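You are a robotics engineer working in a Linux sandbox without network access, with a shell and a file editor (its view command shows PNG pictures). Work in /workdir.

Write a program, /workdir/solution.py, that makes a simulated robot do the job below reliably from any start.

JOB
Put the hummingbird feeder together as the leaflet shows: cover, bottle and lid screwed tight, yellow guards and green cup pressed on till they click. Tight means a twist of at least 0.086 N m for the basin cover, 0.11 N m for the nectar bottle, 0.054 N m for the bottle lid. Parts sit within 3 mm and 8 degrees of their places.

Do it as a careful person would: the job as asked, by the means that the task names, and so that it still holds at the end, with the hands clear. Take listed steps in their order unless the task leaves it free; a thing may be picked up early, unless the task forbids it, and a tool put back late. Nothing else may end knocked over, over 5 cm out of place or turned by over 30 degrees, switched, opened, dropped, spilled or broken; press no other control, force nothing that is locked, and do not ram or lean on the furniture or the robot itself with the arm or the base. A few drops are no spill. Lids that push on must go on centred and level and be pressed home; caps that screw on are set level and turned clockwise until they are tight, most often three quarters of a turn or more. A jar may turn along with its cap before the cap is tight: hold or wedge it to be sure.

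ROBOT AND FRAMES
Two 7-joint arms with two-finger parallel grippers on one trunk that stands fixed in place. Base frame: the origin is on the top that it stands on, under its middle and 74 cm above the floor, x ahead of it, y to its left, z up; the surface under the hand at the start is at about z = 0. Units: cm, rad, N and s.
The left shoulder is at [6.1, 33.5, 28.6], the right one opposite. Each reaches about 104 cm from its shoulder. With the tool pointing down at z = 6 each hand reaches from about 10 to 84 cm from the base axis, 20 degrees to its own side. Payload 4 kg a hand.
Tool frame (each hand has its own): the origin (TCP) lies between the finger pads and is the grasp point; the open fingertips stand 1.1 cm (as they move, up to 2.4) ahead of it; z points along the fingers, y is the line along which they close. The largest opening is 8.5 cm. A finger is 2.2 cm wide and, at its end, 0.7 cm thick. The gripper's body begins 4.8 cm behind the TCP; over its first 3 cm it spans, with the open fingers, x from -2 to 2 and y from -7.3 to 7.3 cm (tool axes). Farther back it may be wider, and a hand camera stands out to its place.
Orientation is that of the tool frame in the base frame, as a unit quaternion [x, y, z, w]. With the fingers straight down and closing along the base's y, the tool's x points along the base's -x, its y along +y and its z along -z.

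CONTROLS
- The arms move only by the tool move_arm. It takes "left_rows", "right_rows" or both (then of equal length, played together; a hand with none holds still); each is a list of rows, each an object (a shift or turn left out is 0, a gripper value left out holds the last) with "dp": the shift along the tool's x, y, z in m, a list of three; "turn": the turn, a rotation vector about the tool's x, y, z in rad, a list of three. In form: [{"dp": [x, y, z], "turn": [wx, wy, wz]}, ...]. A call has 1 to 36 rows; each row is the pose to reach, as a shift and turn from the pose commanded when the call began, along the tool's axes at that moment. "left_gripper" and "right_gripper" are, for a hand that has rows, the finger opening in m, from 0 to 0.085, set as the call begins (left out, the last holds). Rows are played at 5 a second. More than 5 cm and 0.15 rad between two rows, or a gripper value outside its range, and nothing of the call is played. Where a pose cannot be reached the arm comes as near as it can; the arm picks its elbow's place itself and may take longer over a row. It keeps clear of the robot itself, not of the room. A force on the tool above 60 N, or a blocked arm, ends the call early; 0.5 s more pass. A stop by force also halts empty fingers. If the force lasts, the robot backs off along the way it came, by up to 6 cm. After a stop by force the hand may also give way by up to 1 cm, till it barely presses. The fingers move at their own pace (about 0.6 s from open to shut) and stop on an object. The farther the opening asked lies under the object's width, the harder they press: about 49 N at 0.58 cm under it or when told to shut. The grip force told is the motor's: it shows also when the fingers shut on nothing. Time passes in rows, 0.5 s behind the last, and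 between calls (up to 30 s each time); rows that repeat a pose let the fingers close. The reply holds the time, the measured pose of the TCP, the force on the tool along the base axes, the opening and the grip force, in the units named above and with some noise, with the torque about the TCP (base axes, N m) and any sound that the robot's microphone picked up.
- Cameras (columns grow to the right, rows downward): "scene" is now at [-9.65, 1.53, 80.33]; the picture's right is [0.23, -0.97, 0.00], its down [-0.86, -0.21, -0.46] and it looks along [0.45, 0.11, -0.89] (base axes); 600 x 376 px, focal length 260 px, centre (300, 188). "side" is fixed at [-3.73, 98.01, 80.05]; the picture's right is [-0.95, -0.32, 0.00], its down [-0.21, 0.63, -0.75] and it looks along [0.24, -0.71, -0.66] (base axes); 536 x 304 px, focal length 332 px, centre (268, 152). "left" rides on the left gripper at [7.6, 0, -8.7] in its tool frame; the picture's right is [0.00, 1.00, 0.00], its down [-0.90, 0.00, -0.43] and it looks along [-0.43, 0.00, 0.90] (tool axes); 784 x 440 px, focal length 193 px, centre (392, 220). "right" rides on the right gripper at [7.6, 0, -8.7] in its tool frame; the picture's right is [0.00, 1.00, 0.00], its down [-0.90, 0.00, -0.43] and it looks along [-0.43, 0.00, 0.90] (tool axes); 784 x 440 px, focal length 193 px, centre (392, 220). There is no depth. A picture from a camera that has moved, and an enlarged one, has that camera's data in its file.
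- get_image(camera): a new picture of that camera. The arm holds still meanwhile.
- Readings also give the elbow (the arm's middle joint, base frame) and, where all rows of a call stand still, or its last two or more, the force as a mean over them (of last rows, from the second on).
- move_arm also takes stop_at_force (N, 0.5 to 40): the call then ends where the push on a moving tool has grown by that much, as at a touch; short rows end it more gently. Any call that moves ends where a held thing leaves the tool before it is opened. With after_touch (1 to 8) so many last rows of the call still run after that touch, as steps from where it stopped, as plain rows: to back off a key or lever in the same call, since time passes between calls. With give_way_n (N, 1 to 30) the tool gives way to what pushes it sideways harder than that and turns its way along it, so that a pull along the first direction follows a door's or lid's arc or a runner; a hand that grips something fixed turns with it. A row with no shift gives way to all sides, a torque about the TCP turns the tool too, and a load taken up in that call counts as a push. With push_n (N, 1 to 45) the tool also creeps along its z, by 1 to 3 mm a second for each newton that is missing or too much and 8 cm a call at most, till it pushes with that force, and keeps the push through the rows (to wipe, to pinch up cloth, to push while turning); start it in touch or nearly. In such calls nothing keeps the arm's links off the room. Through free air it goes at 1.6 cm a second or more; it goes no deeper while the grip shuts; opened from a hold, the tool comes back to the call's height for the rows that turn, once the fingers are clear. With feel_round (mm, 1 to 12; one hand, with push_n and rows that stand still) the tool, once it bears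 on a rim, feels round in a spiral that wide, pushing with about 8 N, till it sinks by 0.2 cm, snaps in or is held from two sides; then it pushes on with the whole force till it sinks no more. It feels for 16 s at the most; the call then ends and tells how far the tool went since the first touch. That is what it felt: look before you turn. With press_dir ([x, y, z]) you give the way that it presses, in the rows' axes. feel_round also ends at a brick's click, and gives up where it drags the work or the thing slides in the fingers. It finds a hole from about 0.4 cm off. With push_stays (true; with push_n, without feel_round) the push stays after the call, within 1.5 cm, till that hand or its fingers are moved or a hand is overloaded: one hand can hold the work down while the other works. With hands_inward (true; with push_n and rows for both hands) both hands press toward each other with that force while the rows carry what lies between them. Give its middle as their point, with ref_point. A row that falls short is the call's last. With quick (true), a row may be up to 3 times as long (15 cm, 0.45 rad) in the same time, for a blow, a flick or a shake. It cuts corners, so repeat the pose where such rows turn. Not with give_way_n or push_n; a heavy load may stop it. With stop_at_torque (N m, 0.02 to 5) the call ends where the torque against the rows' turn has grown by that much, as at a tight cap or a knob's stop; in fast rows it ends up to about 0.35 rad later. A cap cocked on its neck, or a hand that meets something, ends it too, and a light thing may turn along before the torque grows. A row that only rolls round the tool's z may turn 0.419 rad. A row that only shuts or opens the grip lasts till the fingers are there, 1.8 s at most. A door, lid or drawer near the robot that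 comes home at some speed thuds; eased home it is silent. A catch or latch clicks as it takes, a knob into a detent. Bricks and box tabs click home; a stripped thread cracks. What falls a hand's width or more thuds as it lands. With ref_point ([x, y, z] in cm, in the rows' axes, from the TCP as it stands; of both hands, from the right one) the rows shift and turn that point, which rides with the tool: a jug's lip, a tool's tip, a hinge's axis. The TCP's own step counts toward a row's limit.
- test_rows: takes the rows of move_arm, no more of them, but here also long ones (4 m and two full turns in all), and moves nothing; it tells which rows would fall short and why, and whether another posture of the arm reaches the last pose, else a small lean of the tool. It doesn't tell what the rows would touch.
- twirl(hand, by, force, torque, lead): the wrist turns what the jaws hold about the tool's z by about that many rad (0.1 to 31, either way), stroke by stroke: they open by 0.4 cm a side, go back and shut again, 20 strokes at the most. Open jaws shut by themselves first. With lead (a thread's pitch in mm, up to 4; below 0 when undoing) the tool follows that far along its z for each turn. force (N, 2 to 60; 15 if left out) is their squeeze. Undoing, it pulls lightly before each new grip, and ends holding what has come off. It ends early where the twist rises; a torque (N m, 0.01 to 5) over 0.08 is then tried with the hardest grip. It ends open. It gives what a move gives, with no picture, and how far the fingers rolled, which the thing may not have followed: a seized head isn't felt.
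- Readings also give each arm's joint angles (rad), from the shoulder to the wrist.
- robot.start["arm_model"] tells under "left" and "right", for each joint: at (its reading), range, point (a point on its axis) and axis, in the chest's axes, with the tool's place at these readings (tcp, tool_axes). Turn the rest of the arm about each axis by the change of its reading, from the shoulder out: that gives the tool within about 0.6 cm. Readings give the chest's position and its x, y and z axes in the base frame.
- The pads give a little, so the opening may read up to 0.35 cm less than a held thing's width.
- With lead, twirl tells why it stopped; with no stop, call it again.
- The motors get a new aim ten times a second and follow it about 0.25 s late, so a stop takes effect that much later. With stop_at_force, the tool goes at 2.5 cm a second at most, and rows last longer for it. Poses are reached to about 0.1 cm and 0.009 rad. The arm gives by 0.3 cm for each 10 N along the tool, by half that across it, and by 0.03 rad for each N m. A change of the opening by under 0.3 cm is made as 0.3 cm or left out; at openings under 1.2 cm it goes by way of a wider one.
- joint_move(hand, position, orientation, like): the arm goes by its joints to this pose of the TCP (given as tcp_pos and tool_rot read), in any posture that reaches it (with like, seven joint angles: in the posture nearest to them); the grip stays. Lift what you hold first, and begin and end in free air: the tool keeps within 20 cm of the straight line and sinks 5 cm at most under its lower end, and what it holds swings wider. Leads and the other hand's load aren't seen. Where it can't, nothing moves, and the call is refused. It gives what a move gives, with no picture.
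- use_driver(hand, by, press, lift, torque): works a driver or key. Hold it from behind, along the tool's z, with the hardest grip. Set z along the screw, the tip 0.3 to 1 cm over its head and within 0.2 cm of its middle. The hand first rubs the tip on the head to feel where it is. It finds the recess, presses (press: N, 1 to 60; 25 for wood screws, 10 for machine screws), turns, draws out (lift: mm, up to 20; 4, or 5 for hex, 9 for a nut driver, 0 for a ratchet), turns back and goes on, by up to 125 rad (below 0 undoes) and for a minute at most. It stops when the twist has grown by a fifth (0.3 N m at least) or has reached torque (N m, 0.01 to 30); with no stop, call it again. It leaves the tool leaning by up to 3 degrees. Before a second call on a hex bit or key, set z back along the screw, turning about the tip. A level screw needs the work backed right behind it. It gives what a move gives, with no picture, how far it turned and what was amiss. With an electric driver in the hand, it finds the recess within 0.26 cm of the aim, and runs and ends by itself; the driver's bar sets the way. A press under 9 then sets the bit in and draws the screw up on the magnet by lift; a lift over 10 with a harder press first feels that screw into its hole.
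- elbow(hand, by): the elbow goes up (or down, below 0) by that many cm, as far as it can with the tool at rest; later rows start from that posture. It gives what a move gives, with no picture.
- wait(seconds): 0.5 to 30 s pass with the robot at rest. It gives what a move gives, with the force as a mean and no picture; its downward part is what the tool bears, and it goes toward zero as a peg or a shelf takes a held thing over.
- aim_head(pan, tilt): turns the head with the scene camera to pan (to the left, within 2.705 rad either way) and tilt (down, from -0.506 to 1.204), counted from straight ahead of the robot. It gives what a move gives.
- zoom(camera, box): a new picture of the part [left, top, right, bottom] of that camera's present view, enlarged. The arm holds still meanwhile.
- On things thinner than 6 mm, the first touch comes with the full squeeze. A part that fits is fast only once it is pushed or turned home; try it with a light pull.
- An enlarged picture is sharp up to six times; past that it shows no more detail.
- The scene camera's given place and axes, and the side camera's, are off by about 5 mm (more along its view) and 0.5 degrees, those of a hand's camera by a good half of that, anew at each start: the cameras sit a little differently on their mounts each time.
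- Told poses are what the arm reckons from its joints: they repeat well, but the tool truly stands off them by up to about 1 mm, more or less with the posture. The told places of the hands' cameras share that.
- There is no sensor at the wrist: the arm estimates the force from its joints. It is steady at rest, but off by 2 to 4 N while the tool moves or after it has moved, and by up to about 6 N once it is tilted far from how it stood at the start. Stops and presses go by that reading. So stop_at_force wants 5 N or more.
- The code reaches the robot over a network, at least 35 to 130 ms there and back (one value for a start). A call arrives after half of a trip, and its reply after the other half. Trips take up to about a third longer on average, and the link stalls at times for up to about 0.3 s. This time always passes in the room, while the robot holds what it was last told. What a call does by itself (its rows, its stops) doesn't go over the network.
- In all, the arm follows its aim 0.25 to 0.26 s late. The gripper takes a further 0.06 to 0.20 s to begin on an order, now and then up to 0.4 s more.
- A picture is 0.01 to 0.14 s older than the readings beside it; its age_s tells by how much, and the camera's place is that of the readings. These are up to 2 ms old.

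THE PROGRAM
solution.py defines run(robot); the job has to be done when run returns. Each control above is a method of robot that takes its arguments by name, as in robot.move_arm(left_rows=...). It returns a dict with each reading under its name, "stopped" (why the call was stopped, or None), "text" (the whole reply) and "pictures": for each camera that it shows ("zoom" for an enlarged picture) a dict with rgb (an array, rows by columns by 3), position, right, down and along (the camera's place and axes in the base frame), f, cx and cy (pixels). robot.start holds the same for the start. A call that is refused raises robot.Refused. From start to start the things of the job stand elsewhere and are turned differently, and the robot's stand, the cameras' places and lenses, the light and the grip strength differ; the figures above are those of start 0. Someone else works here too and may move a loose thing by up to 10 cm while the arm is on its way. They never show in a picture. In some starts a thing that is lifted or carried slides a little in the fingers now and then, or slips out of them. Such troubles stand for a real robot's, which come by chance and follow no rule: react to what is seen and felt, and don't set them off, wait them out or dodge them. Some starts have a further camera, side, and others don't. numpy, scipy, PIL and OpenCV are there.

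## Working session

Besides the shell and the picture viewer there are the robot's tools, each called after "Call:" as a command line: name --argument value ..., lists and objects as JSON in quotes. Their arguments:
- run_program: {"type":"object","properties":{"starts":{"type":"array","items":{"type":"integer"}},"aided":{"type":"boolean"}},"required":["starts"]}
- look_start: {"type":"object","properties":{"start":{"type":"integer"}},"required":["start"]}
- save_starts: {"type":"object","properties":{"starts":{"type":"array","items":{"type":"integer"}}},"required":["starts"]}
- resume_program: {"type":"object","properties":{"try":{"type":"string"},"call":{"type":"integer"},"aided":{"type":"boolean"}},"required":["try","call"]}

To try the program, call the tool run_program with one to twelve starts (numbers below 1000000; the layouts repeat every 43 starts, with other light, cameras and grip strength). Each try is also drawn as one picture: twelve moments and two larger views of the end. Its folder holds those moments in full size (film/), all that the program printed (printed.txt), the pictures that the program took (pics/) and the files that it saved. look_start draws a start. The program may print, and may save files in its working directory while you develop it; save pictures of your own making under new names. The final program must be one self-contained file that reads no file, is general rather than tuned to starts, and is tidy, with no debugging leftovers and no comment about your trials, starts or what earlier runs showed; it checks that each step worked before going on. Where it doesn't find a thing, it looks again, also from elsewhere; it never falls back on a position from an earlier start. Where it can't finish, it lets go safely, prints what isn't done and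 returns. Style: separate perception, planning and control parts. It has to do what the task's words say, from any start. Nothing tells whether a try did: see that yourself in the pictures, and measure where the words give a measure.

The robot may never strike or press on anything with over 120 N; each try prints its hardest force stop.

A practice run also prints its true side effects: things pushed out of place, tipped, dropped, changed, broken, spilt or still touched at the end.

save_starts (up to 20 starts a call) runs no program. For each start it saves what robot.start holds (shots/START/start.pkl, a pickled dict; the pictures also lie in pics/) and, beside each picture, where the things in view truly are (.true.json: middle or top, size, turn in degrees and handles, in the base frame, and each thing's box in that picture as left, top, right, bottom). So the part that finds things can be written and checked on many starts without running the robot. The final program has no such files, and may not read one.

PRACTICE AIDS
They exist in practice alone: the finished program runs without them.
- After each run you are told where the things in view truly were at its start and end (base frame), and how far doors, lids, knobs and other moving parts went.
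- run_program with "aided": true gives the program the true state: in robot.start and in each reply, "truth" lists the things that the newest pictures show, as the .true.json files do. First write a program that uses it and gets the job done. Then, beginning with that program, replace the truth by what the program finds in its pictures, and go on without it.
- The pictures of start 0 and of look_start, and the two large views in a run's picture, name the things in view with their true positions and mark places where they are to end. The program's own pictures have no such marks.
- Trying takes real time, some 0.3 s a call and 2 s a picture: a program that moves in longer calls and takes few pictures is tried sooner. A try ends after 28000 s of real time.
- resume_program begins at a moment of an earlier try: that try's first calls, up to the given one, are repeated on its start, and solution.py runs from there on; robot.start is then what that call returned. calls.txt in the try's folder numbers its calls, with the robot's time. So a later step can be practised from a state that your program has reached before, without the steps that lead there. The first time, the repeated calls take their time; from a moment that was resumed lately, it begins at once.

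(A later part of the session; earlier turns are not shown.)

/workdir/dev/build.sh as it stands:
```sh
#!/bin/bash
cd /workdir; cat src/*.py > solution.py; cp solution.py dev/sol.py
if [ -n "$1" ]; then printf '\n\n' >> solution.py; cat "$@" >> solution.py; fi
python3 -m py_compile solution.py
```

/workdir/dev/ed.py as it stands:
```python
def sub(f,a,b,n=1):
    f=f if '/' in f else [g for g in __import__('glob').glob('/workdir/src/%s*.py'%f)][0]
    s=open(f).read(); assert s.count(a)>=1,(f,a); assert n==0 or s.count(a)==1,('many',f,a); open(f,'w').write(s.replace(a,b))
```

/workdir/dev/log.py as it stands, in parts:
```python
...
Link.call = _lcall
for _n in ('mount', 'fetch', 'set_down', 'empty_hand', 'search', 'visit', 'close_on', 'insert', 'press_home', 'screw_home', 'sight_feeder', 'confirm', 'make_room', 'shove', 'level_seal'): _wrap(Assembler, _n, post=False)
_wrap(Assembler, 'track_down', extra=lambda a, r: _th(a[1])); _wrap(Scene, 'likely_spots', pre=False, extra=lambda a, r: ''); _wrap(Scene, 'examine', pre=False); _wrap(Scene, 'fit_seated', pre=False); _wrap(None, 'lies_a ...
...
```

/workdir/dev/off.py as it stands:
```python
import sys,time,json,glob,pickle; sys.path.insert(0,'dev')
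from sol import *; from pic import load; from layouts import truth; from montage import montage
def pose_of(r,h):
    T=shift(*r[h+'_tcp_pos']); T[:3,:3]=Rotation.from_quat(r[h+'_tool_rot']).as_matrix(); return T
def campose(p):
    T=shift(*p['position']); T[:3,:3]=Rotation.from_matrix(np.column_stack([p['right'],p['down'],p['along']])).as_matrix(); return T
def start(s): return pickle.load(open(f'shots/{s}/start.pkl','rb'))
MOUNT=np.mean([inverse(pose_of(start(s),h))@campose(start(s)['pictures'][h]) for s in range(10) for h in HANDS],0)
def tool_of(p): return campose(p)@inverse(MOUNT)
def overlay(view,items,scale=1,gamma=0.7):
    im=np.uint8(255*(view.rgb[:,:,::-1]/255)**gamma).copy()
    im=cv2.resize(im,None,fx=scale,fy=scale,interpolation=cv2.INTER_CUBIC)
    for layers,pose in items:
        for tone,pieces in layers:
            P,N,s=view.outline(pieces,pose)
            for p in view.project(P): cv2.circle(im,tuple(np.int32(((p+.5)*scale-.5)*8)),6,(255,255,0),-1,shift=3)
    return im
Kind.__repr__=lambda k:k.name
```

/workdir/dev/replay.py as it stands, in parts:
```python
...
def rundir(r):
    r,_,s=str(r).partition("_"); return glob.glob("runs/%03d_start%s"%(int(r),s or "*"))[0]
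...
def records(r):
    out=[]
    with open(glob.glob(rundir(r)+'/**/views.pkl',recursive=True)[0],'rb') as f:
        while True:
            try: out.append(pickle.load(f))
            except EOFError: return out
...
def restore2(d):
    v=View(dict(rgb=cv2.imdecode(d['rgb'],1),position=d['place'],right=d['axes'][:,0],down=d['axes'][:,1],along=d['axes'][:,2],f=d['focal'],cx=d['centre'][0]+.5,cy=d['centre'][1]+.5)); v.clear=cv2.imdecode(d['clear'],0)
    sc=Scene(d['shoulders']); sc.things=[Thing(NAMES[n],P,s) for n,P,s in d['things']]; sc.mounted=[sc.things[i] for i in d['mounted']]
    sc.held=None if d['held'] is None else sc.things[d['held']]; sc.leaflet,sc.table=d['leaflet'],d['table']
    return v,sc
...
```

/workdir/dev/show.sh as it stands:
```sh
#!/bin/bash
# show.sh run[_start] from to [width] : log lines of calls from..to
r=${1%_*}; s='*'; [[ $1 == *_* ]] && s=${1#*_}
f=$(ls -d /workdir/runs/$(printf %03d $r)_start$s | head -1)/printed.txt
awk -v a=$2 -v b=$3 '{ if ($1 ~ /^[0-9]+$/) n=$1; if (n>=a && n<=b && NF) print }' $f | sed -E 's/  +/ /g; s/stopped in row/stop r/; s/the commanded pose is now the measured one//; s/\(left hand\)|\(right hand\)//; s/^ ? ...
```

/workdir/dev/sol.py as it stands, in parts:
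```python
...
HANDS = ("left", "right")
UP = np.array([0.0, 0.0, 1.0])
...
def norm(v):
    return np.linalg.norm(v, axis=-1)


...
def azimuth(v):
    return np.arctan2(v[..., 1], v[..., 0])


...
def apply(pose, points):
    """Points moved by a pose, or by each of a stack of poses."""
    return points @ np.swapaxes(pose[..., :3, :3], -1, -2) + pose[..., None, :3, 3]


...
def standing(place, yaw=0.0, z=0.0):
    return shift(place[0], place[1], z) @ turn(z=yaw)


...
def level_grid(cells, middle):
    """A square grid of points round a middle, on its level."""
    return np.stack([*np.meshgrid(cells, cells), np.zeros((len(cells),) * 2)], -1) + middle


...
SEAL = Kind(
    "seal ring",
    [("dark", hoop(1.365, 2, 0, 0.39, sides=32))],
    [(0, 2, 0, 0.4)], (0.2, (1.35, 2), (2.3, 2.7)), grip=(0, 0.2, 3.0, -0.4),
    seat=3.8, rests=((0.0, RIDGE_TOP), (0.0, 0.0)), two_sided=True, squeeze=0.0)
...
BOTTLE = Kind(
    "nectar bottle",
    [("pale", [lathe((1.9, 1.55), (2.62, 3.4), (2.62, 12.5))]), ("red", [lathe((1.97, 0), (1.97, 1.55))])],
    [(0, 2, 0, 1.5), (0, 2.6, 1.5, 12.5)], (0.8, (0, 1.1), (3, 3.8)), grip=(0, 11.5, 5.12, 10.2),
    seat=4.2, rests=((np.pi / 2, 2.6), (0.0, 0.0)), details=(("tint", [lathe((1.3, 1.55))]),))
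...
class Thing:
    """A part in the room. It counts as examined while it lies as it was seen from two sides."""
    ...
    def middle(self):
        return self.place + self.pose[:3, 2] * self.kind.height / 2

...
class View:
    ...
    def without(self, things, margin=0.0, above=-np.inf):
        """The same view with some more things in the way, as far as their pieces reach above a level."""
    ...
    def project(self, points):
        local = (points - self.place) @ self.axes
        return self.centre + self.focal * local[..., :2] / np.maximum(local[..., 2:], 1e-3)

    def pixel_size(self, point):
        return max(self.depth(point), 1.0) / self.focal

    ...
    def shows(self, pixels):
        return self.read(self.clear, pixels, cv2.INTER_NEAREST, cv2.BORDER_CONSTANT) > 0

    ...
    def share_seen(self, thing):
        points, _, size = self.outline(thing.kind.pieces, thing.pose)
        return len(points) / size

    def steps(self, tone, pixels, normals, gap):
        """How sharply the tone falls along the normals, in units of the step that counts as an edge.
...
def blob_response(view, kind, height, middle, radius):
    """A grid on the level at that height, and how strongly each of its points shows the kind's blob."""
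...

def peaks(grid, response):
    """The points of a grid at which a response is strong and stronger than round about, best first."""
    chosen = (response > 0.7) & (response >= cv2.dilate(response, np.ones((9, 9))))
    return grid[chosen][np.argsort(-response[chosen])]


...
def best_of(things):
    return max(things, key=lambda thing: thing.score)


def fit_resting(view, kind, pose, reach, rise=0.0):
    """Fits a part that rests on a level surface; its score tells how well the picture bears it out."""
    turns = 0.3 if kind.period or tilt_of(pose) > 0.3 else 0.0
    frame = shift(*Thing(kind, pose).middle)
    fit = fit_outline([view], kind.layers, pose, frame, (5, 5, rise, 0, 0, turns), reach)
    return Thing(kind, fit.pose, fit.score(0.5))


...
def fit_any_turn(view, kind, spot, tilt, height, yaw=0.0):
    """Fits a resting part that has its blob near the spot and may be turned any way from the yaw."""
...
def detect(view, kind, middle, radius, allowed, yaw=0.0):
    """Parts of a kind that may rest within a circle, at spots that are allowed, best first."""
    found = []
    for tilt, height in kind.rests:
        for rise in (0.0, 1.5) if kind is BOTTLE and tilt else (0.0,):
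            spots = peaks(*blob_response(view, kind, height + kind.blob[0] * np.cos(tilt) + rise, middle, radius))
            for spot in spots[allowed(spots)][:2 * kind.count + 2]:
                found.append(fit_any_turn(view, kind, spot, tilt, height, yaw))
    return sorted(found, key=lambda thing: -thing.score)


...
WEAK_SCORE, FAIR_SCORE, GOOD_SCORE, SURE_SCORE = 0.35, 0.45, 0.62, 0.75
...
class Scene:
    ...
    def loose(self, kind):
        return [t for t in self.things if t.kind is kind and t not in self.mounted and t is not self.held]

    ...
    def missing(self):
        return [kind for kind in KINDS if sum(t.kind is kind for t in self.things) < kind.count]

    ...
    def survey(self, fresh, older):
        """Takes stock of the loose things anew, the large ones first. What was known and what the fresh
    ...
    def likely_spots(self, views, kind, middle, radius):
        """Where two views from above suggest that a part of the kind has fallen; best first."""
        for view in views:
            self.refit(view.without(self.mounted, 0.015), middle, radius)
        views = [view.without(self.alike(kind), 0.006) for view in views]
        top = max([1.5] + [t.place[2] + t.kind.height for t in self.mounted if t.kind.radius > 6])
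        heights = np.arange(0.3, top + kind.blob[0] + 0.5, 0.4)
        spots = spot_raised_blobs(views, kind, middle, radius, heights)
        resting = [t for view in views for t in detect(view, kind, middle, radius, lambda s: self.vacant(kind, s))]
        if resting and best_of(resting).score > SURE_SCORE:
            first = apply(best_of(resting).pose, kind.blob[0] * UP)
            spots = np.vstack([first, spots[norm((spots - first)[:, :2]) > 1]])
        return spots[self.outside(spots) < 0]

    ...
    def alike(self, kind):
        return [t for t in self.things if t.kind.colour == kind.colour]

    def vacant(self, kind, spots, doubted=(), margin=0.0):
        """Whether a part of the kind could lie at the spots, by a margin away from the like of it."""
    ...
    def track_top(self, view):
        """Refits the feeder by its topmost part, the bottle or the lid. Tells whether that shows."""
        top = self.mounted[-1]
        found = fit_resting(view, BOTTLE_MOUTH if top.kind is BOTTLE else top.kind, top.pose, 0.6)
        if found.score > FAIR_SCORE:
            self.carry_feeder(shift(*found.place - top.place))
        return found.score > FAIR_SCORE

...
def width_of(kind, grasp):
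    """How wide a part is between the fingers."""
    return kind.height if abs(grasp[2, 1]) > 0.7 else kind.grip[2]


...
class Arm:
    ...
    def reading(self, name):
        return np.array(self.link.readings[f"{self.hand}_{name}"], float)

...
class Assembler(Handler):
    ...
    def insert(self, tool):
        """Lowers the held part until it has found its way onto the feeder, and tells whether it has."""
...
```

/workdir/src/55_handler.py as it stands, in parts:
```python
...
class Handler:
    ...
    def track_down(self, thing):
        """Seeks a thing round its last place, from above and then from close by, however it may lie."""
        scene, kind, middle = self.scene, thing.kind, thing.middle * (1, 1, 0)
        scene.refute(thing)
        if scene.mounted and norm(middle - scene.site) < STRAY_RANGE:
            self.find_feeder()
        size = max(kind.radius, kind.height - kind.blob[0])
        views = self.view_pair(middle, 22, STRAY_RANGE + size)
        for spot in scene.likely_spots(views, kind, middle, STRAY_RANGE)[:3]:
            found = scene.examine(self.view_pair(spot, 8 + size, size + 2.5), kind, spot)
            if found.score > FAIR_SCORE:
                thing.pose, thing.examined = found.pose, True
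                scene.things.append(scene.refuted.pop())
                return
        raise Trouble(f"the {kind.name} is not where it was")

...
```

View /workdir/view/m.png

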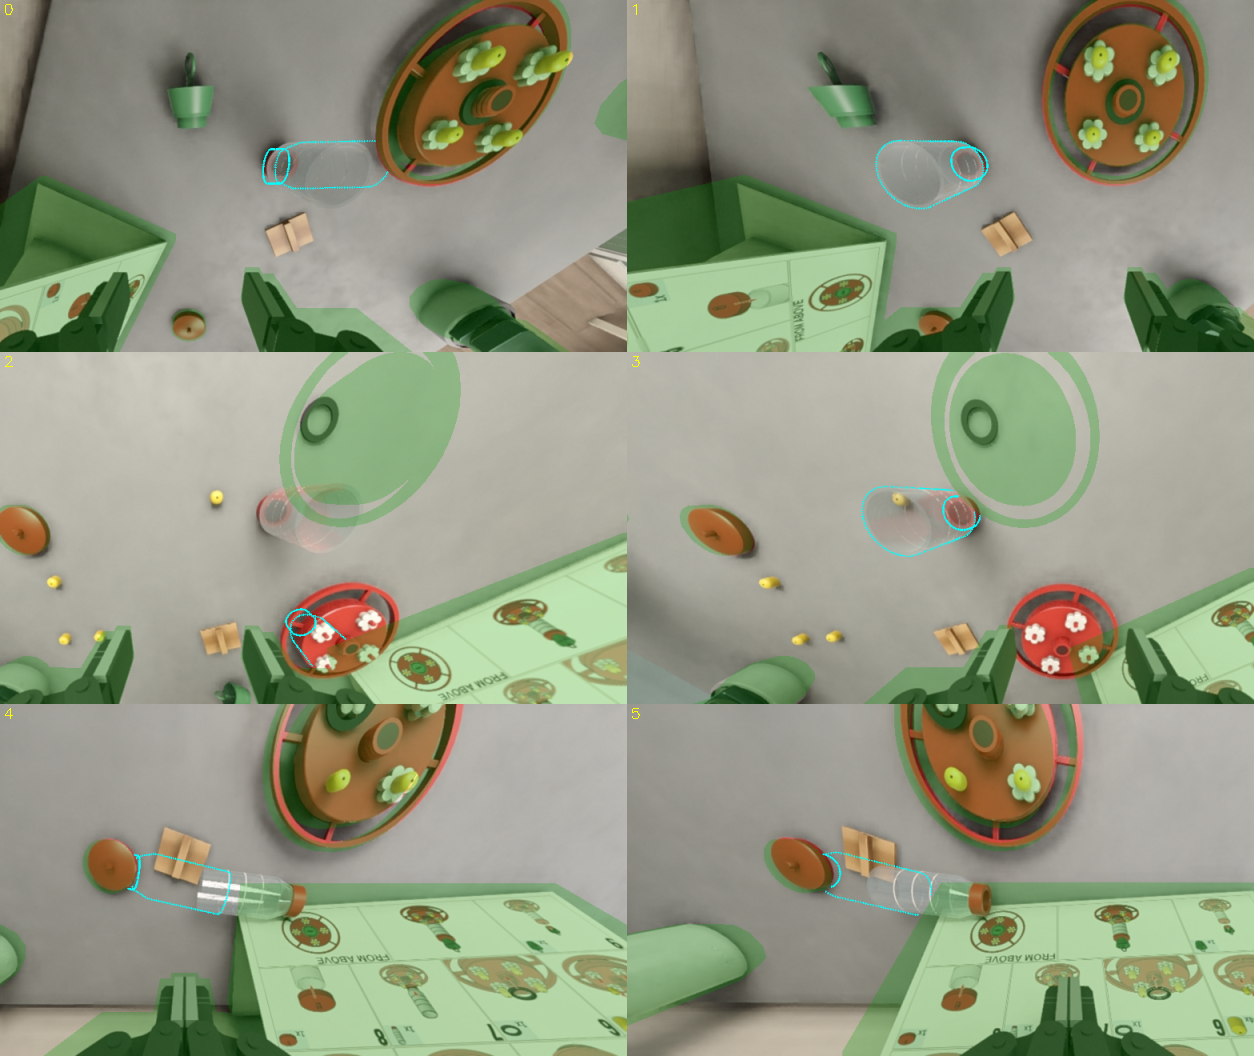

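```bash
cd /workdir && cat > /tmp/a.py <<'E'
import sys; sys.path.insert(0,"dev")
from replay import *
from dataclasses import replace
np.set_printoptions(precision=2,suppress=True,linewidth=200)
res={0:[],90:[]}
blobs=[((0,1.1),(3,3.8)),((0,1.5),(3,3.8)),((0,1.9),(3,3.8)),((0,1.9),(2.4,3.2))]
for r in ('65_13','65_23','65_9','62_7','62_6','61_4'):
    for d in records(r):
        if 'rgb' not in d or d['camera'] not in HANDS: continue
        tr=[t for t in d['truth'] or [] if t['name']==BOTTLE.name]
        if not tr or tr[0]['centre'][2]>6.5 or d['arms'][d['camera']][0][2,3]<20: continue
        tr=tr[0]; v,sc=restore2(d)
        if tr['tilt']<5: P=standing(tr['centre'])
        else:
            b=sc.loose(BOTTLE)
            if not b or norm(b[0].middle[:2]-tr['centre'][:2])>1: continue
            P=b[0].pose
        t=Thing(BOTTLE,P)
        if v.share_seen(t)<0.9: continue
        spot=apply(P,0.8*UP)[0]
        if not v.shows(v.project(spot[None]))[0]: continue
        row=[]
        for b in blobs:
            lv,rs=blob_response(v,replace(BOTTLE,blob=(0.8,*b)),spot[2],spot,4)
            i=np.unravel_index(rs.argmax(),rs.shape); row+=[rs.max(),norm(lv[i]-spot)]
        res[0 if tr['tilt']<5 else 90].append(row)
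    records.cache_clear()
for k in res:
    a=np.array(res[k]); print(k,len(a)); print(np.percentile(a,[5,25,50,75,95],axis=0))
E
python3 /tmp/a.py
```

```text
0 51
[[0.58 0.95 0.49 0.67 0.53 0.36 0.36 0.24]
 [1.12 1.2  0.77 0.9  0.75 0.6  0.62 0.54]
 [1.91 1.5  1.68 1.08 1.49 0.67 1.39 0.68]
 [2.78 1.62 2.17 1.34 1.77 0.87 1.68 1.38]
 [3.05 1.87 2.34 2.67 1.91 3.24 1.84 2.8 ]]
90 92
[[2.33 0.42 1.77 0.17 1.37 0.   1.35 0.  ]
 [2.98 0.67 2.29 0.3  1.84 0.3  1.79 0.24]
 [3.27 1.08 2.48 0.67 1.92 0.3  1.96 0.34]
 [3.44 1.25 2.69 0.85 2.18 0.67 2.12 0.97]
 [3.69 2.95 2.99 2.95 2.59 2.68 2.38 2.58]]
```

```bash
cd /workdir && cat > /tmp/a.py <<'E'
import sys; sys.path.insert(0,"dev")
from replay import *
import sol
np.set_printoptions(precision=2,suppress=True,linewidth=200)
blobs=[((0,1.1),(3,3.8)),((0,1.5),(3,3.8)),((0,1.9),(3,3.8))]
res={}
for r in sys.argv[1:]:
    k=0
    for d in records(r):
        if 'rgb' not in d or d['table'] is None: continue
        tr=[t for t in d['truth'] or [] if t['name']==BOTTLE.name]
        if not tr or tr[0]['centre'][2]>6.5 or d['camera'] in HANDS and d['arms'][d['camera']][0][2,3]<20: continue
        tr=tr[0]; v,sc=restore2(d); c=np.array(tr['centre'])
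        if v.pixel_size(c)>0.25 or not v.shows(v.project(c[None]))[0]: continue
        key=('hand' if d['camera'] in HANDS else d['camera'],tr['tilt']<5)
        k+=1
        if key==('hand',False) and k%4: continue
        sc.things=[t for t in sc.things if t.kind is not BOTTLE]; v=v.without(sc.alike(BOTTLE),0.006)
        row=[]
        for b in blobs:
            BOTTLE.blob=(0.8,*b)
            f=detect(v,BOTTLE,c*(1,1,0)+(3,2,0),25,lambda s: sc.vacant(BOTTLE,s))
            row.append(max([t.score for t in f if norm(t.middle-c)<1]+[0]))
        res.setdefault(key,[]).append(row)
    records.cache_clear()
for k in res:
    a=np.array(res[k]); print(k,len(a),(a>0.62).sum(0),(a>0.75).sum(0))
E
(python3 /tmp/a.py 65_13 65_9 62_7 62_6 61_4 61_10 61_12 61_14 > /tmp/o1 & python3 /tmp/a.py 65_23 65_19 62_10 62_11 62_12 62_14 62_2 62_25 61_17 61_2 64_5 > /tmp/o2; wait); cat /tmp/o1 /tmp/o2
```

```text
('scene', False) 9 [8 8 8] [8 8 8]
('side', False) 7 [6 6 6] [6 6 6]
('hand', False) 8 [8 8 8] [8 8 8]
('hand', True) 15 [6 8 7] [6 8 7]
('scene', True) 4 [2 2 2] [1 2 2]
('side', True) 2 [0 1 1] [0 1 1]
('scene', False) 340 [272 267 267] [268 265 265]
('side', False) 47 [33 33 33] [33 33 33]
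('hand', False) 104 [ 99  99 103] [93 93 94]
('hand', True) 63 [16 24 26] [15 24 26]
('scene', True) 25 [0 0 0] [0 0 0]
('side', True) 4 [0 0 0] [0 0 0]
```

```bash
cd /workdir && cat > /tmp/a.py <<'E'
import sys; sys.path.insert(0,"dev")
from replay import *
import sol
np.set_printoptions(precision=2,suppress=True,linewidth=200)
BOTTLE.blob=(0.8,(0,1.9),(3,3.8))
def spot_standing(view, middle, radius):
    grid=level_grid(np.arange(-radius,radius,0.4),middle*(1,1,0))
    away=azimuth(grid-view.place)[...,None]
    ang=np.r_[[-1.57]*4,np.linspace(-1.3,1.3,6),[1.57]*4]; z=np.r_[4,6.5,9,11.5,[12.5]*6,4,6.5,9,11.5]
    out=np.stack([np.cos(away+ang),np.sin(away+ang),0*(away+ang)],-1)
    p=grid[...,None,:]+2.62*out+z[:,None]*UP
    px=view.project(p); nn=view.project(p+0.25*out)-px
    s=view.steps('pale',px,nn,1.0)*view.shows(px)
    return grid,np.float32(np.tanh(s/2).mean(-1))
for r in sys.argv[1:]:
    k=0
    for d in records(r):
        if 'rgb' not in d or d['table'] is None: continue
        tr=[t for t in d['truth'] or [] if t['name']==BOTTLE.name]
        if not tr or tr[0]['centre'][2]>6.5 or tr[0]['tilt']>5 or d['camera'] in HANDS and d['arms'][d['camera']][0][2,3]<17: continue
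        tr=tr[0]; v,sc=restore2(d); c=np.array(tr['centre'])
        if v.pixel_size(c)>0.25 or v.share_seen(Thing(BOTTLE,standing(c)))<0.6: continue
        k+=1
        if r=='65_23' and k%5: continue
        sc.things=[t for t in sc.things if t.kind is not BOTTLE]; v=v.without(sc.alike(BOTTLE),0.006)
        mid=c*(1,1,0)+(3,2,0)
        lv,rs=blob_response(v,BOTTLE,0.8,mid,25); pk=peaks(lv,rs); pk=pk[sc.vacant(BOTTLE,pk)]
        rank=[i for i,p in enumerate(pk) if norm(p[:2]-c[:2])<2][:1]
        t0=time.time(); g,m=spot_standing(v,mid,25); pk2=peaks(g,m*3); pk2=pk2[sc.vacant(BOTTLE,pk2)];dt=time.time()-t0
        rank2=[i for i,p in enumerate(pk2) if norm(p[:2]-c[:2])<1][:1]
        print(r,d['n'],d['camera'],'red rank',rank,'resp %.2f'%rs[norm(lv[...,:2]-c[:2])<1].max(),'pale rank',rank2,'%.2f/%.2f'%(m[norm(g[...,:2]-c[:2])<1].max(),m.max()),'fit true %.2f'%fit_resting(v,BOTTLE,standing(c),0.8).score,'%.1fs'%dt)
    records.cache_clear()
E
python3 /tmp/a.py 65_13 65_23 65_9 62_7 61_10 62_6 62_11
```

```text
65_13 635 right red rank [] resp 0.57 pale rank [0] 0.85/0.85 fit true 0.92 0.1s
65_13 637 right red rank [] resp 0.63 pale rank [0] 0.92/0.92 fit true 0.87 0.1s
65_13 639 right red rank [] resp 0.29 pale rank [0] 0.69/0.69 fit true 0.89 0.0s
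65_13 641 right red rank [0] resp 2.06 pale rank [0] 0.68/0.68 fit true 0.97 0.0s
65_13 644 left red rank [] resp 0.44 pale rank [3] 0.50/0.60 fit true 0.80 0.1s
65_13 646 left red rank [0] resp 1.72 pale rank [1] 0.59/0.67 fit true 0.96 0.1s
65_13 648 left red rank [0] resp 1.76 pale rank [] 0.61/0.68 fit true 0.99 0.1s
65_13 650 left red rank [0] resp 1.59 pale rank [0] 0.98/0.98 fit true 0.97 0.1s
65_13 661 scene red rank [] resp 0.72 pale rank [] 0.87/1.00 fit true 0.97 0.1s
65_13 669 right red rank [0] resp 1.18 pale rank [1] 0.82/0.83 fit true 0.97 0.1s
65_13 673 side red rank [0] resp 1.16 pale rank [] 0.73/0.82 fit true 0.91 0.0s
65_13 676 left red rank [0] resp 0.77 pale rank [0] 0.77/0.77 fit true 0.97 0.0s
65_13 688 left red rank [] resp 0.57 pale rank [1] 0.63/0.63 fit true 0.93 0.0s
65_13 691 left red rank [] resp 0.36 pale rank [0] 0.87/0.87 fit true 0.85 0.0s
65_13 697 left red rank [] resp 1.41 pale rank [0] 0.61/0.61 fit true 0.94 0.1s
65_13 699 left red rank [0] resp 1.59 pale rank [0] 0.66/0.66 fit true 1.00 0.1s
65_13 701 left red rank [1] resp 1.40 pale rank [0] 0.62/0.62 fit true 0.94 0.1s
65_13 703 left red rank [1] resp 1.02 pale rank [0] 0.80/0.80 fit true 0.99 0.0s
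65_13 707 scene red rank [0] resp 0.51 pale rank [] 0.61/0.64 fit true 0.97 0.0s
65_13 714 scene red rank [0] resp 0.67 pale rank [0] 0.64/0.64 fit true 0.96 0.1s
65_13 726 side red rank [] resp 0.69 pale rank [0] 0.90/0.90 fit true 0.91 0.1s
65_13 738 scene red rank [0] resp 0.25 pale rank [] 0.43/0.60 fit true 0.96 0.1s
65_13 741 left red rank [] resp 0.18 pale rank [4] 0.47/0.58 fit true 0.83 0.0s
65_23 1438 right red rank [0] resp 1.79 pale rank [4] 0.56/0.66 fit true 0.77 0.1s
65_23 1468 side red rank [4] resp 1.07 pale rank [0] 0.81/0.81 fit true 0.78 0.1s
65_23 1493 left red rank [] resp 0.61 pale rank [] 0.19/0.65 fit true 0.53 0.0s
65_23 1513 scene red rank [3] resp 1.41 pale rank [] 0.09/0.72 fit true 0.43 0.0s
65_23 1544 scene red rank [3] resp 1.05 pale rank [] 0.07/0.71 fit true 0.45 0.1s
65_23 1570 left red rank [3] resp 1.56 pale rank [] 0.09/0.65 fit true 0.26 0.0s
65_23 1592 left red rank [0] resp 1.84 pale rank [0] 0.70/0.70 fit true 0.93 0.0s
65_23 1612 scene red rank [3] resp 1.42 pale rank [] 0.07/0.67 fit true 0.44 0.0s
65_23 1646 scene red rank [3] resp 1.44 pale rank [] 0.07/0.67 fit true 0.44 0.0s
65_23 1664 left red rank [2] resp 1.47 pale rank [] 0.20/0.70 fit true 0.75 0.0s
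65_23 1693 right red rank [] resp 0.54 pale rank [] 0.12/0.76 fit true 0.31 0.0s
65_23 1716 left red rank [2] resp 1.70 pale rank [] 0.10/0.63 fit true 0.33 0.1s
65_23 1738 left red rank [0] resp 1.96 pale rank [0] 0.77/0.77 fit true 0.97 0.1s
65_23 1755 left red rank [5] resp 1.08 pale rank [0] 0.63/0.63 fit true 0.74 0.0s
65_23 1774 right red rank [2] resp 1.49 pale rank [17] 0.36/0.74 fit true 0.59 0.0s
65_23 1808 scene red rank [3] resp 0.97 pale rank [] 0.07/0.79 fit true 0.47 0.1s
65_23 1832 left red rank [] resp 0.56 pale rank [] 0.24/0.65 fit true 0.50 0.1s
65_23 1849 left red rank [1] resp 1.43 pale rank [2] 0.54/0.58 fit true 0.75 0.0s
65_9 600 left red rank [] resp 0.17 pale rank [0] 0.86/0.86 fit true 0.81 0.0s
62_7 399 left red rank [] resp 0.13 pale rank [0] 0.98/0.98 fit true 0.81 0.0s
61_10 369 left red rank [] resp 0.20 pale rank [0] 0.80/0.80 fit true 0.71 0.0s
62_6 332 right red rank [] resp 0.16 pale rank [0] 0.90/0.90 fit true 0.86 0.0s
62_11 372 right red rank [] resp 0.17 pale rank [0] 0.79/0.79 fit true 0.75 0.0s
```

```bash
cd /workdir && python3 - <<'E'
import sys; sys.path.insert(0,'dev')
from ed import sub
sub('20','(0.8, (0, 1.1), (3, 3.8))','(0.8, (0, 1.9), (3, 3.8))')
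sub('30','''def peaks(grid''','''def glass_response(view, middle, radius):
    """A grid on the table, and how strongly the sides and the far rim of a bottle show that stands at each point."""
    level = level_grid(np.arange(-radius, radius, 0.4), middle * (1, 1, 0))
    angles = azimuth(level - view.place)[..., None] + np.r_[[-1] * 4, -0.8:0.8:6j, [1] * 4] * np.pi / 2
    outward = np.stack([np.cos(angles), np.sin(angles), 0 * angles], -1)
    points = level[..., None, :] + BOTTLE.radius * outward + np.r_[4:11.5:4j, [BOTTLE.height] * 6, 4:11.5:4j][:, None] * UP
    pixels = view.project(points)
    steps = view.steps("pale", pixels, view.project(points + outward) - pixels, 0.25) * view.shows(pixels)
    return level, np.float32(1.5 * np.tanh(steps / 2).mean(axis=-1))


def peaks(grid''')
sub('30','''        for rise in (0.0, 1.5) if kind is BOTTLE and tilt else (0.0,):
            spots = peaks(*blob_response(view, kind, height + kind.blob[0] * np.cos(tilt) + rise, middle, radius))
            for spot in spots[allowed(spots)][:2 * kind.count + 2]:
                found.append(fit_any_turn(view, kind, spot, tilt, height, yaw))
''','''        level = height + kind.blob[0] * np.cos(tilt)
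        responses = [blob_response(view, kind, level, middle, radius)]
        if kind is BOTTLE:
            responses += [blob_response(view, kind, level + 1.5, middle, radius) if tilt else glass_response(view, middle, radius)]
        for spots in [peaks(*response) for response in responses]:
            found += [fit_any_turn(view, kind, spot, tilt, height, yaw) for spot in spots[allowed(spots)][:2 * kind.count + 2]]
''')
sub('35','best_of(resting).score > SURE_SCORE','best_of(resting).score > GOOD_SCORE')
sub('55','''            if found.score > FAIR_SCORE:
                thing.pose, thing.examined''','''            if found.score > (WEAK_SCORE if kind is BOTTLE else FAIR_SCORE):
                thing.pose, thing.examined''')
E
dev/build.sh; cat > dev/t_survey.py <<'E'
from replay import *
np.set_printoptions(precision=1,suppress=True,linewidth=200)
for r in sys.argv[1:]:
    ns=[int(l.split()[0]) for l in open(rundir(r)+'/printed.txt') if '< survey' in l]
    ds=[d for d in records(r) if d['n']<=ns[0] and d['shape'][1]>800]
    vs=[restore2(d)[0] for d in ds]; sc=restore2(ds[-1])[1]; t0=time.time()
    sc.survey(vs,[]); tr=[t for d in ds for t in d['truth']]
    bad=[(t.kind.name,t.middle,t.score) for t in sc.things if min([norm(t.middle[:2]-x['centre'][:2]) for x in tr if x['name']==t.kind.name]+[99])>2.5]
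    falses=[t.score for v in vs for t in detect(v.without([t for t in sc.things if t.kind is not BOTTLE],0.004),BOTTLE,sc.table[:3,3],79,lambda s: sc.vacant(BOTTLE,s)) if t.upright]
    print(r,len(vs),'missing',sc.missing(),'bad',bad,'bottle %.1f'%max([t.score for t in sc.loose(BOTTLE)]+[0]),'false standing %.2f'%max(falses+[0]),'%.0fs'%(time.time()-t0)); records.cache_clear()
E
(python3 dev/t_survey.py 65_13 65_9 62_7 62_6 61_4 61_10 61_12 61_14 > /tmp/o1 & python3 dev/t_survey.py 65_23 65_19 62_11 62_2 62_25 61_17 64_5 > /tmp/o2; wait); cat /tmp/o1 /tmp/o2
```

```text
65_13 4 missing [] bad [('drying block', array([34.5,  3.5,  0.7]), 1.7527443105756357)] bottle 1.1 false standing 0.43 22s
65_9 4 missing [] bad [('drying block', array([45.8, -4.9,  0.7]), 1.278981937602627), ('bee guard', array([31.7, 20. ,  0.7]), 1.7999999999999998), ('bee guard', array([22.8, 15.4,  0.7]), 1.3499999999999999)] bottle 0.8 false standing 0.42 21s
62_7 4 missing [] bad [('drying block', array([38.8,  2.6,  0.7]), 1.7518072289156623), ('bee guard', array([42. , 26.9,  0.7]), 1.7999999999999998)] bottle 0.4 false standing 0.60 22s
62_6 4 missing [] bad [('drying block', array([40.3, -6.8,  0.6]), 1.3132604492042241)] bottle 1.1 false standing 0.47 20s
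61_4 4 missing [] bad [('drying block', array([ 25.2, -14.5,   0.7]), 1.2646341463414634)] bottle 1.2 false standing 0.50 22s
61_10 4 missing [] bad [('drying block', array([40.3, -0.2,  0.6]), 1.2703957382039572)] bottle 1.2 false standing 0.43 22s
61_12 4 missing [] bad [('drying block', array([25.5, 12.8,  0.7]), 1.7186046511627904)] bottle 1.3 false standing 0.47 21s
61_14 4 missing [] bad [('drying block', array([26.7, 10.5,  0.7]), 1.6758757435558491), ('bee guard', array([-1.2, 19.7,  0.7]), 0.44999999999999996)] bottle 0.6 false standing 0.46 20s
65_23 4 missing [] bad [('drying block', array([36.9, -9.6,  0.6]), 1.3151069518716576)] bottle 1.4 false standing 0.41 23s
65_19 4 missing [] bad [('drying block', array([ 38.1, -19.1,   0.7]), 1.175581395348837)] bottle 1.3 false standing 0.58 23s
62_11 4 missing [] bad [('drying block', array([ 35.8, -15.8,   0.7]), 1.2656626506024093)] bottle 1.2 false standing 0.36 22s
62_2 4 missing [] bad [('drying block', array([39.1,  5.7,  0.7]), 1.7401858304297328)] bottle 1.6 false standing 0.42 21s
62_25 4 missing [] bad [('basin cover', array([71.5, 64.8,  1.4]), 1.7999999999999998), ('drying block', array([32.2,  4. ,  0.7]), 1.7177740863787374)] bottle 1.3 false standing 0.40 22s
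61_17 4 missing [] bad [('drying block', array([ 40.8, -12.1,   0.7]), 1.326330532212885)] bottle 1.2 false standing 0.62 23s
64_5 4 missing [] bad [('drying block', array([39.5,  3.1,  0.7]), 1.3206559028105622)] bottle 1.7 false standing 0.67 21s
```

```bash
cd /workdir && sed -i 's/STRAY_RANGE)\[:3\]/STRAY_RANGE)[:4]/' src/55_handler.py && dev/show.sh 65_19 1296 1362 170 | grep -v " J \[" | head -70; python3 dev/replay.py 65_19 2 0.8 1313 1315 1329 1331
```

```text
1298 < fit_held guard [62.09 3.85] z4.98 y-0 t0.3 s1.00 TRUE [62.0,4.0] y141.0 t1 z[5.3,6.7] in tool [-0.2 0.01 2.68] was [-0.07 0.01 2.69] rot [-0. 0. -0.] 
1298 < fit_held guard [62.03 3.96] z5.15 y-0 t0.3 s1.00 TRUE [62.0,4.0] y141.0 t1 z[5.3,6.7] in tool [-0.08 0.01 2.51] was [-0.07 0.01 2.69] rot [ 0. -0. -0.] 
1298 < update [] missing [port flower] 
1299 . r 1r [61.85,4.22,6.52] F [-1.6,-0.6,0.3] Tz 0.27 w 1.48 g 21.9 
1300 . r 11r {saf: 8.0} [61.91,4.23,2.46] F [-0.9,0.1,1.3] Tz 0.12 w 1.48 g 22.4 
1301 . r 2r {gripper: 0.0233} [61.91,4.23,2.47] F [-1.0,0.2,1.3] Tz 0.11 w 2.36 g 0.1 
1302 . r 6r [61.86,4.24,9.47] F [-0.5,0.7,-1.0] Tz 0.23 w 2.36 g 0.0 
1302 > confirm guard [62. 4.] z0.00 y0 t0.0 s1.80 TRUE [61.9,4.1] y140.0 t0 z[0.0,1.4]
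1303 < update 
 guard [61.92 4.2 ] z0.00 y0 t0.0 s1.80 TRUE [61.9,4.1] y140.0 t0 z[0.0,1.4] missing [port flower] 
1303 < lies_as_thought True 
1303 > mount seal ring
1303 > fetch ring [ 38.58 -19.24] z1.30 y0 t0.0 s1.77 TRUE [38.7,-19.2] y171.0 t0 z[1.3,1.7]
1303 < next_move Move(left c0.5 lean0 goal None) 
1305 . l 3r {gripper: 0.049} [42.71,32.88,76.11] F [-2.4,-0.1,1.1] Tz 0.23 w 4.88 g 0.0 
1306 > confirm ring [ 38.58 -19.24] z1.30 y0 t0.0 s1.77 TRUE [38.7,-19.2] y171.0 t0 z[1.3,1.7]
1307 < update 
 block [ 38.76 -19.15] z0.00 y-9 t0.0 s1.38 TRUE [38.7,-19.2] y171.0 t0 z[0.0,1.3]
 ring [ 38.77 -19.16] z1.30 y0 t0.0 s1.77 TRUE [38.7,-19.2] y171.0 t0 z[1.3,1.7] missing [port flower] 
1307 < next_move Move(left c0.2 lean0 goal None) 
1307 > close_on ring [ 38.77 -19.16] z1.30 y0 t0.0 s1.77 TRUE [38.7,-19.2] y171.0 t0 z[1.3,1.7] P([0. 0. 1.96] y-99)
1308 . l 1r [38.8,-19.09,9.31] F [0.5,-0.2,-0.8] Tz 0.21 w 4.88 g 0.0 
1309 . l 9r {saf: 12} [38.72,-19.14,4.79] F [0.4,1.4,1.5] Tz 0.36 w 4.88 g 0.1 
1310 . l 4r {saf: 10} [38.82,-19.22,3.3] F [-0.6,0.6,1.0] Tz 0.56 w 4.88 g 0.0 
1311 . l 6r {gripper: 0.03} [38.84,-19.23,3.34] F [1.2,0.8,1.3] Tz 0.49 w 3.04 g 1.9 
1312 . l 5r [38.72,-19.15,9.22] F [-0.1,0.4,0.5] Tz 0.17 w 3.04 g 1.4 
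1312 > line_up
1315 . l 2r {gripper: 0.0384} [53.5,-5.85,9.08] F [-2.2,1.2,0.3] Tz 0.24 w 3.84 g 0.1 
1315 DROP seal ring
1315 !! TROUBLE line_up forced
1315 > empty_hand
1316 . l 2r {gripper: 0.045} [53.51,-5.83,9.09] F [-1.7,1.3,0.8] Tz 0.22 w 4.52 g 0.1 
1317 . l 3r [53.48,-5.83,12.14] F [0.0,0.3,-0.4] Tz -0.02 w 4.52 g 0.1 
1317 > track_down ring [53.5 -5.79] z7.04 y3 t0.0 s1.77 TRUE [51.1,-6.8] y153.0 t40 z[3.5,6.9]
1321 < likely_spots [[51.1,-6.8,5.1],[49.5,-4.5,1.9],[45.8,-9.8,0.3],[50.4,-14.9,2.3]] 
1325 < examine ring [51.09 -6.71] z5.15 y-35 t40.7 s0.81 TRUE [51.1,-6.8] y153.0 t40 z[3.5,6.9] 
1325 < track_down None ring [51.09 -6.71] z5.15 y-35 t40.7 s1.77 TRUE [51.1,-6.8] y153.0 t40 z[3.5,6.9] (1.3s cpu)
1325 > mount seal ring
1325 > fetch ring [51.09 -6.71] z5.15 y-35 t40.7 s1.77 TRUE [51.1,-6.8] y153.0 t40 z[3.5,6.9]
1325 < next_move Move(right c3.6 lean0 goal None) 
1327 . r 3r {gripper: 0.049} [32.76,-7.85,76.09] F [0.4,-1.5,2.0] Tz 0.16 w 4.96 g 0.1 
1328 > confirm ring [51.09 -6.71] z5.15 y-35 t40.7 s1.77 TRUE [51.1,-6.8] y153.0 t40 z[3.5,6.9]
1329 < lies_as_thought True 
1329 < next_move Move(right c3.3 lean0 goal None) 
1329 > close_on ring [51.09 -6.71] z5.15 y-35 t40.7 s1.77 TRUE [51.1,-6.8] y153.0 t40 z[3.5,6.9] P([0. 0. 1.96] y-15)
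1330 . r 1r [53.69,-9.36,13.64] F [-0.7,0.4,1.2] Tz -0.02 w 4.96 g 0.0 
1331 . r 12r {saf: 12} [52.32,-7.94,8.21] F [-1.3,0.2,1.4] Tz 0.07 w 4.96 g 0.0 
1332 . r 5r {saf: 10} [51.93,-7.51,6.65] F [-0.8,0.1,2.1] Tz 0.14 w 4.96 g 0.2 
1333 . r 6r {gripper: 0.03} [51.91,-7.52,6.7] F [-0.7,0.7,0.4] Tz 0.15 w 3.96 g 46.8 
1334 . r 2r {gripper: 0.049} [51.91,-7.52,6.7] F [-0.6,0.7,0.7] Tz 0.16 w 4.91 g 0.1 
1335 . r 3r [53.68,-9.46,13.59] F [-0.7,-0.4,0.6] Tz 0.01 w 4.91 g 0.1 
1335 > track_down ring [51.09 -6.71] z5.15 y-35 t40.7 s1.77 TRUE [51.1,-6.7] y153.0 t40 z[3.5,6.9]
1339 < likely_spots [[51.0,-7.0,5.5],[51.9,-3.8,0.3],[48.7,-5.4,2.3],[53.5,-17.8,5.9]] 
1343 < examine ring [51.05 -6.74] z4.98 y-35 t38.7 s0.64 TRUE [51.1,-6.7] y153.0 t40 z[3.5,6.9] 
1343 < track_down None ring [51.05 -6.74] z4.98 y-35 t38.7 s1.77 TRUE [51.1,-6.7] y153.0 t40 z[3.5,6.9] (1.3s cpu)
1343 !! TROUBLE close_on the fingers missed the seal ring
1343 > empty_hand
1343 > mount seal ring
1343 > fetch ring [51.05 -6.74] z4.98 y-35 t38.7 s1.77 TRUE [51.1,-6.7] y153.0 t40 z[3.5,6.9]
1343 < next_move Move(right c5.4 lean0 goal None) 
1344 > confirm ring [51.05 -6.74] z4.98 y-35 t38.7 s1.77 TRUE [51.1,-6.7] y153.0 t40 z[3.5,6.9]
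1345 < lies_as_thought True 
1345 < next_move Move(right c5.2 lean0 goal None) 
1345 > close_on ring [51.05 -6.74] z4.98 y-35 t38.7 s1.77 TRUE [51.1,-6.7] y153.0 t40 z[3.5,6.9] P([0. 0. 1.96] y-15)
1346 . r 1r [53.52,-9.33,13.48] F [-1.7,-0.2,0.4] Tz -0.12 w 4.91 g 0.1 
1347 . r 12r {saf: 12} [52.12,-7.9,8.12] F [-1.6,-0.2,1.9] Tz 0.0 w 4.91 g 0.1 
1348 . r 5r {saf: 10} [51.77,-7.59,6.55] F [0.7,0.0,2.3] Tz 0.2 w 4.91 g 0.0 
1349 . r 6r {gripper: 0.03} [51.84,-7.61,6.57] F [0.1,0.0,1.8] Tz 0.07 w 3.96 g 38.5 
1350 . r 2r {gripper: 0.049} [51.84,-7.61,6.57] F [0.0,0.0,1.5] Tz 0.05 w 4.91 g 0.1 
1351 . r 3r [53.54,-9.31,13.51] F [-1.6,0.5,-0.2] Tz 0.06 w 4.91 g 0.1 
```

View /workdir/view/m.png

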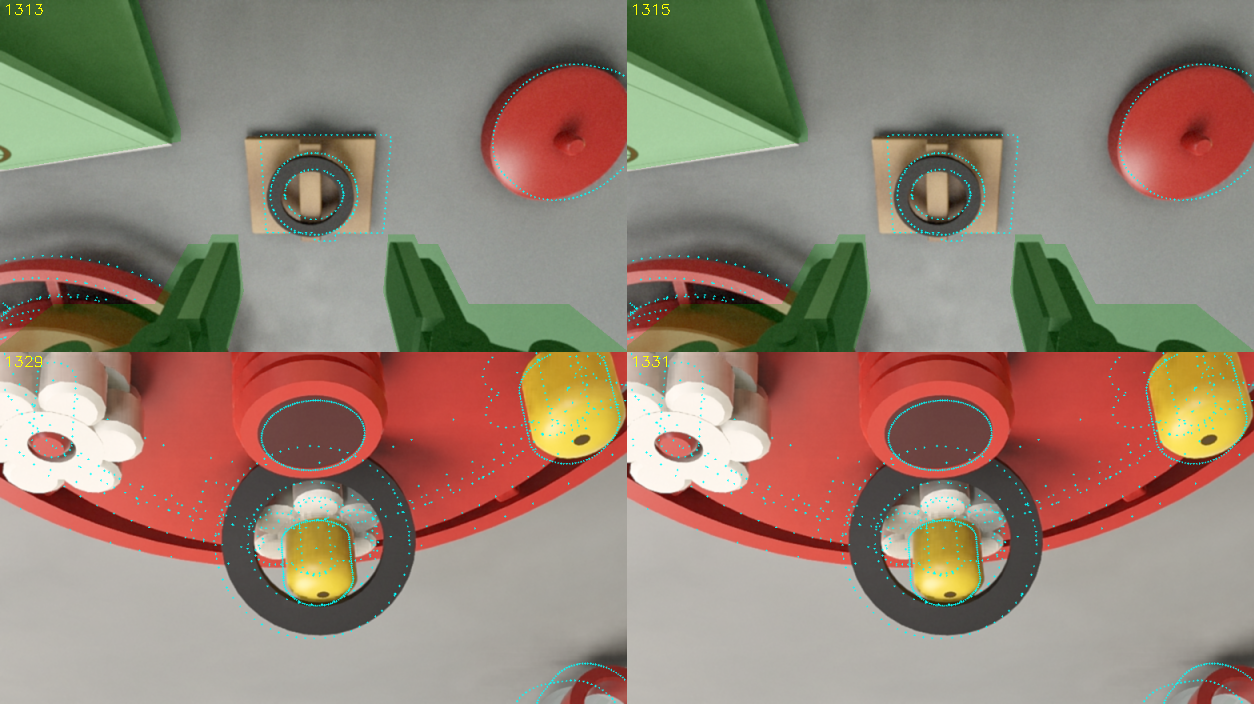

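```bash
cd /workdir && python3 - <<'E'
import sys; sys.path.insert(0,'dev')
from ed import sub
sub('55','''        """Whether the fingers bear on something as wide as a part of the kind."""
        width = width_of(kind, self.grasp)
        return max(width - 0.3, 0.1) < self.arm.opening < width + 0.35 and self.arm.reading("grasp_force") > 0.35
''','''        """Whether the fingers bear on something as wide as a part of the kind. The seal stays round on a peg."""
        width = width_of(kind, self.grasp)
        widest = 2 * kind.radius if kind is SEAL and width > 1 else width
        return max(width - 0.3, 0.1) < self.arm.opening < widest + 0.35 and self.arm.reading("grasp_force") > 0.35
''')
E
sed -i 's/^_SEED = .*/_SEED = 1/' dev/e_drop.py; sed -i "s/'make_room', 'shove'/'make_room', 'find_feeder', 'shove'/" dev/log.py; dev/build.sh dev/log.py dev/e_drop.py; python3 dev/t_cover.py 40 2>&1 | tail -15
```

```text
[(('ant moat', 'move'), 7), (('bee guard', 'NONE'), 3), (('bee guard', 'move'), 4), (('bottle lid', 'move'), 7), (('nectar bottle', 'move'), 7), (('port flower', 'NONE'), 1), (('port flower', 'move'), 5), (('port flower', 'nudge'), 1), (('seal ring', 'NONE'), 1), (('seal ring', 'move'), 4)]
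('62_12', 'bee guard', 'NONE', (True, True), [63.0, 18.0], 1.6, 'room 33.9 fix 0.6 edge 20.1', 2)
('62_14', 'bee guard', 'NONE', (True, True), [9.0, -43.0], 3.1, 'room 17.8 fix 4.6 edge 1.4', 3)
('62_10', 'bee guard', 'NONE', (True, True), [67.0, -41.0], 3.1, 'room 23.2 fix 2.2 edge 1.4', 2)
('62_11', 'port flower', 'NONE', (True, True), [28.0, 10.0], 0, 'room -0.3 fix 20.9 edge 28.0', 3)
('62_10', 'seal ring', 'NONE', (True, True), [0.0, -37.0], 0, 'room 15.2 fix 0.3 edge 3.5', 2)
max time 9
```

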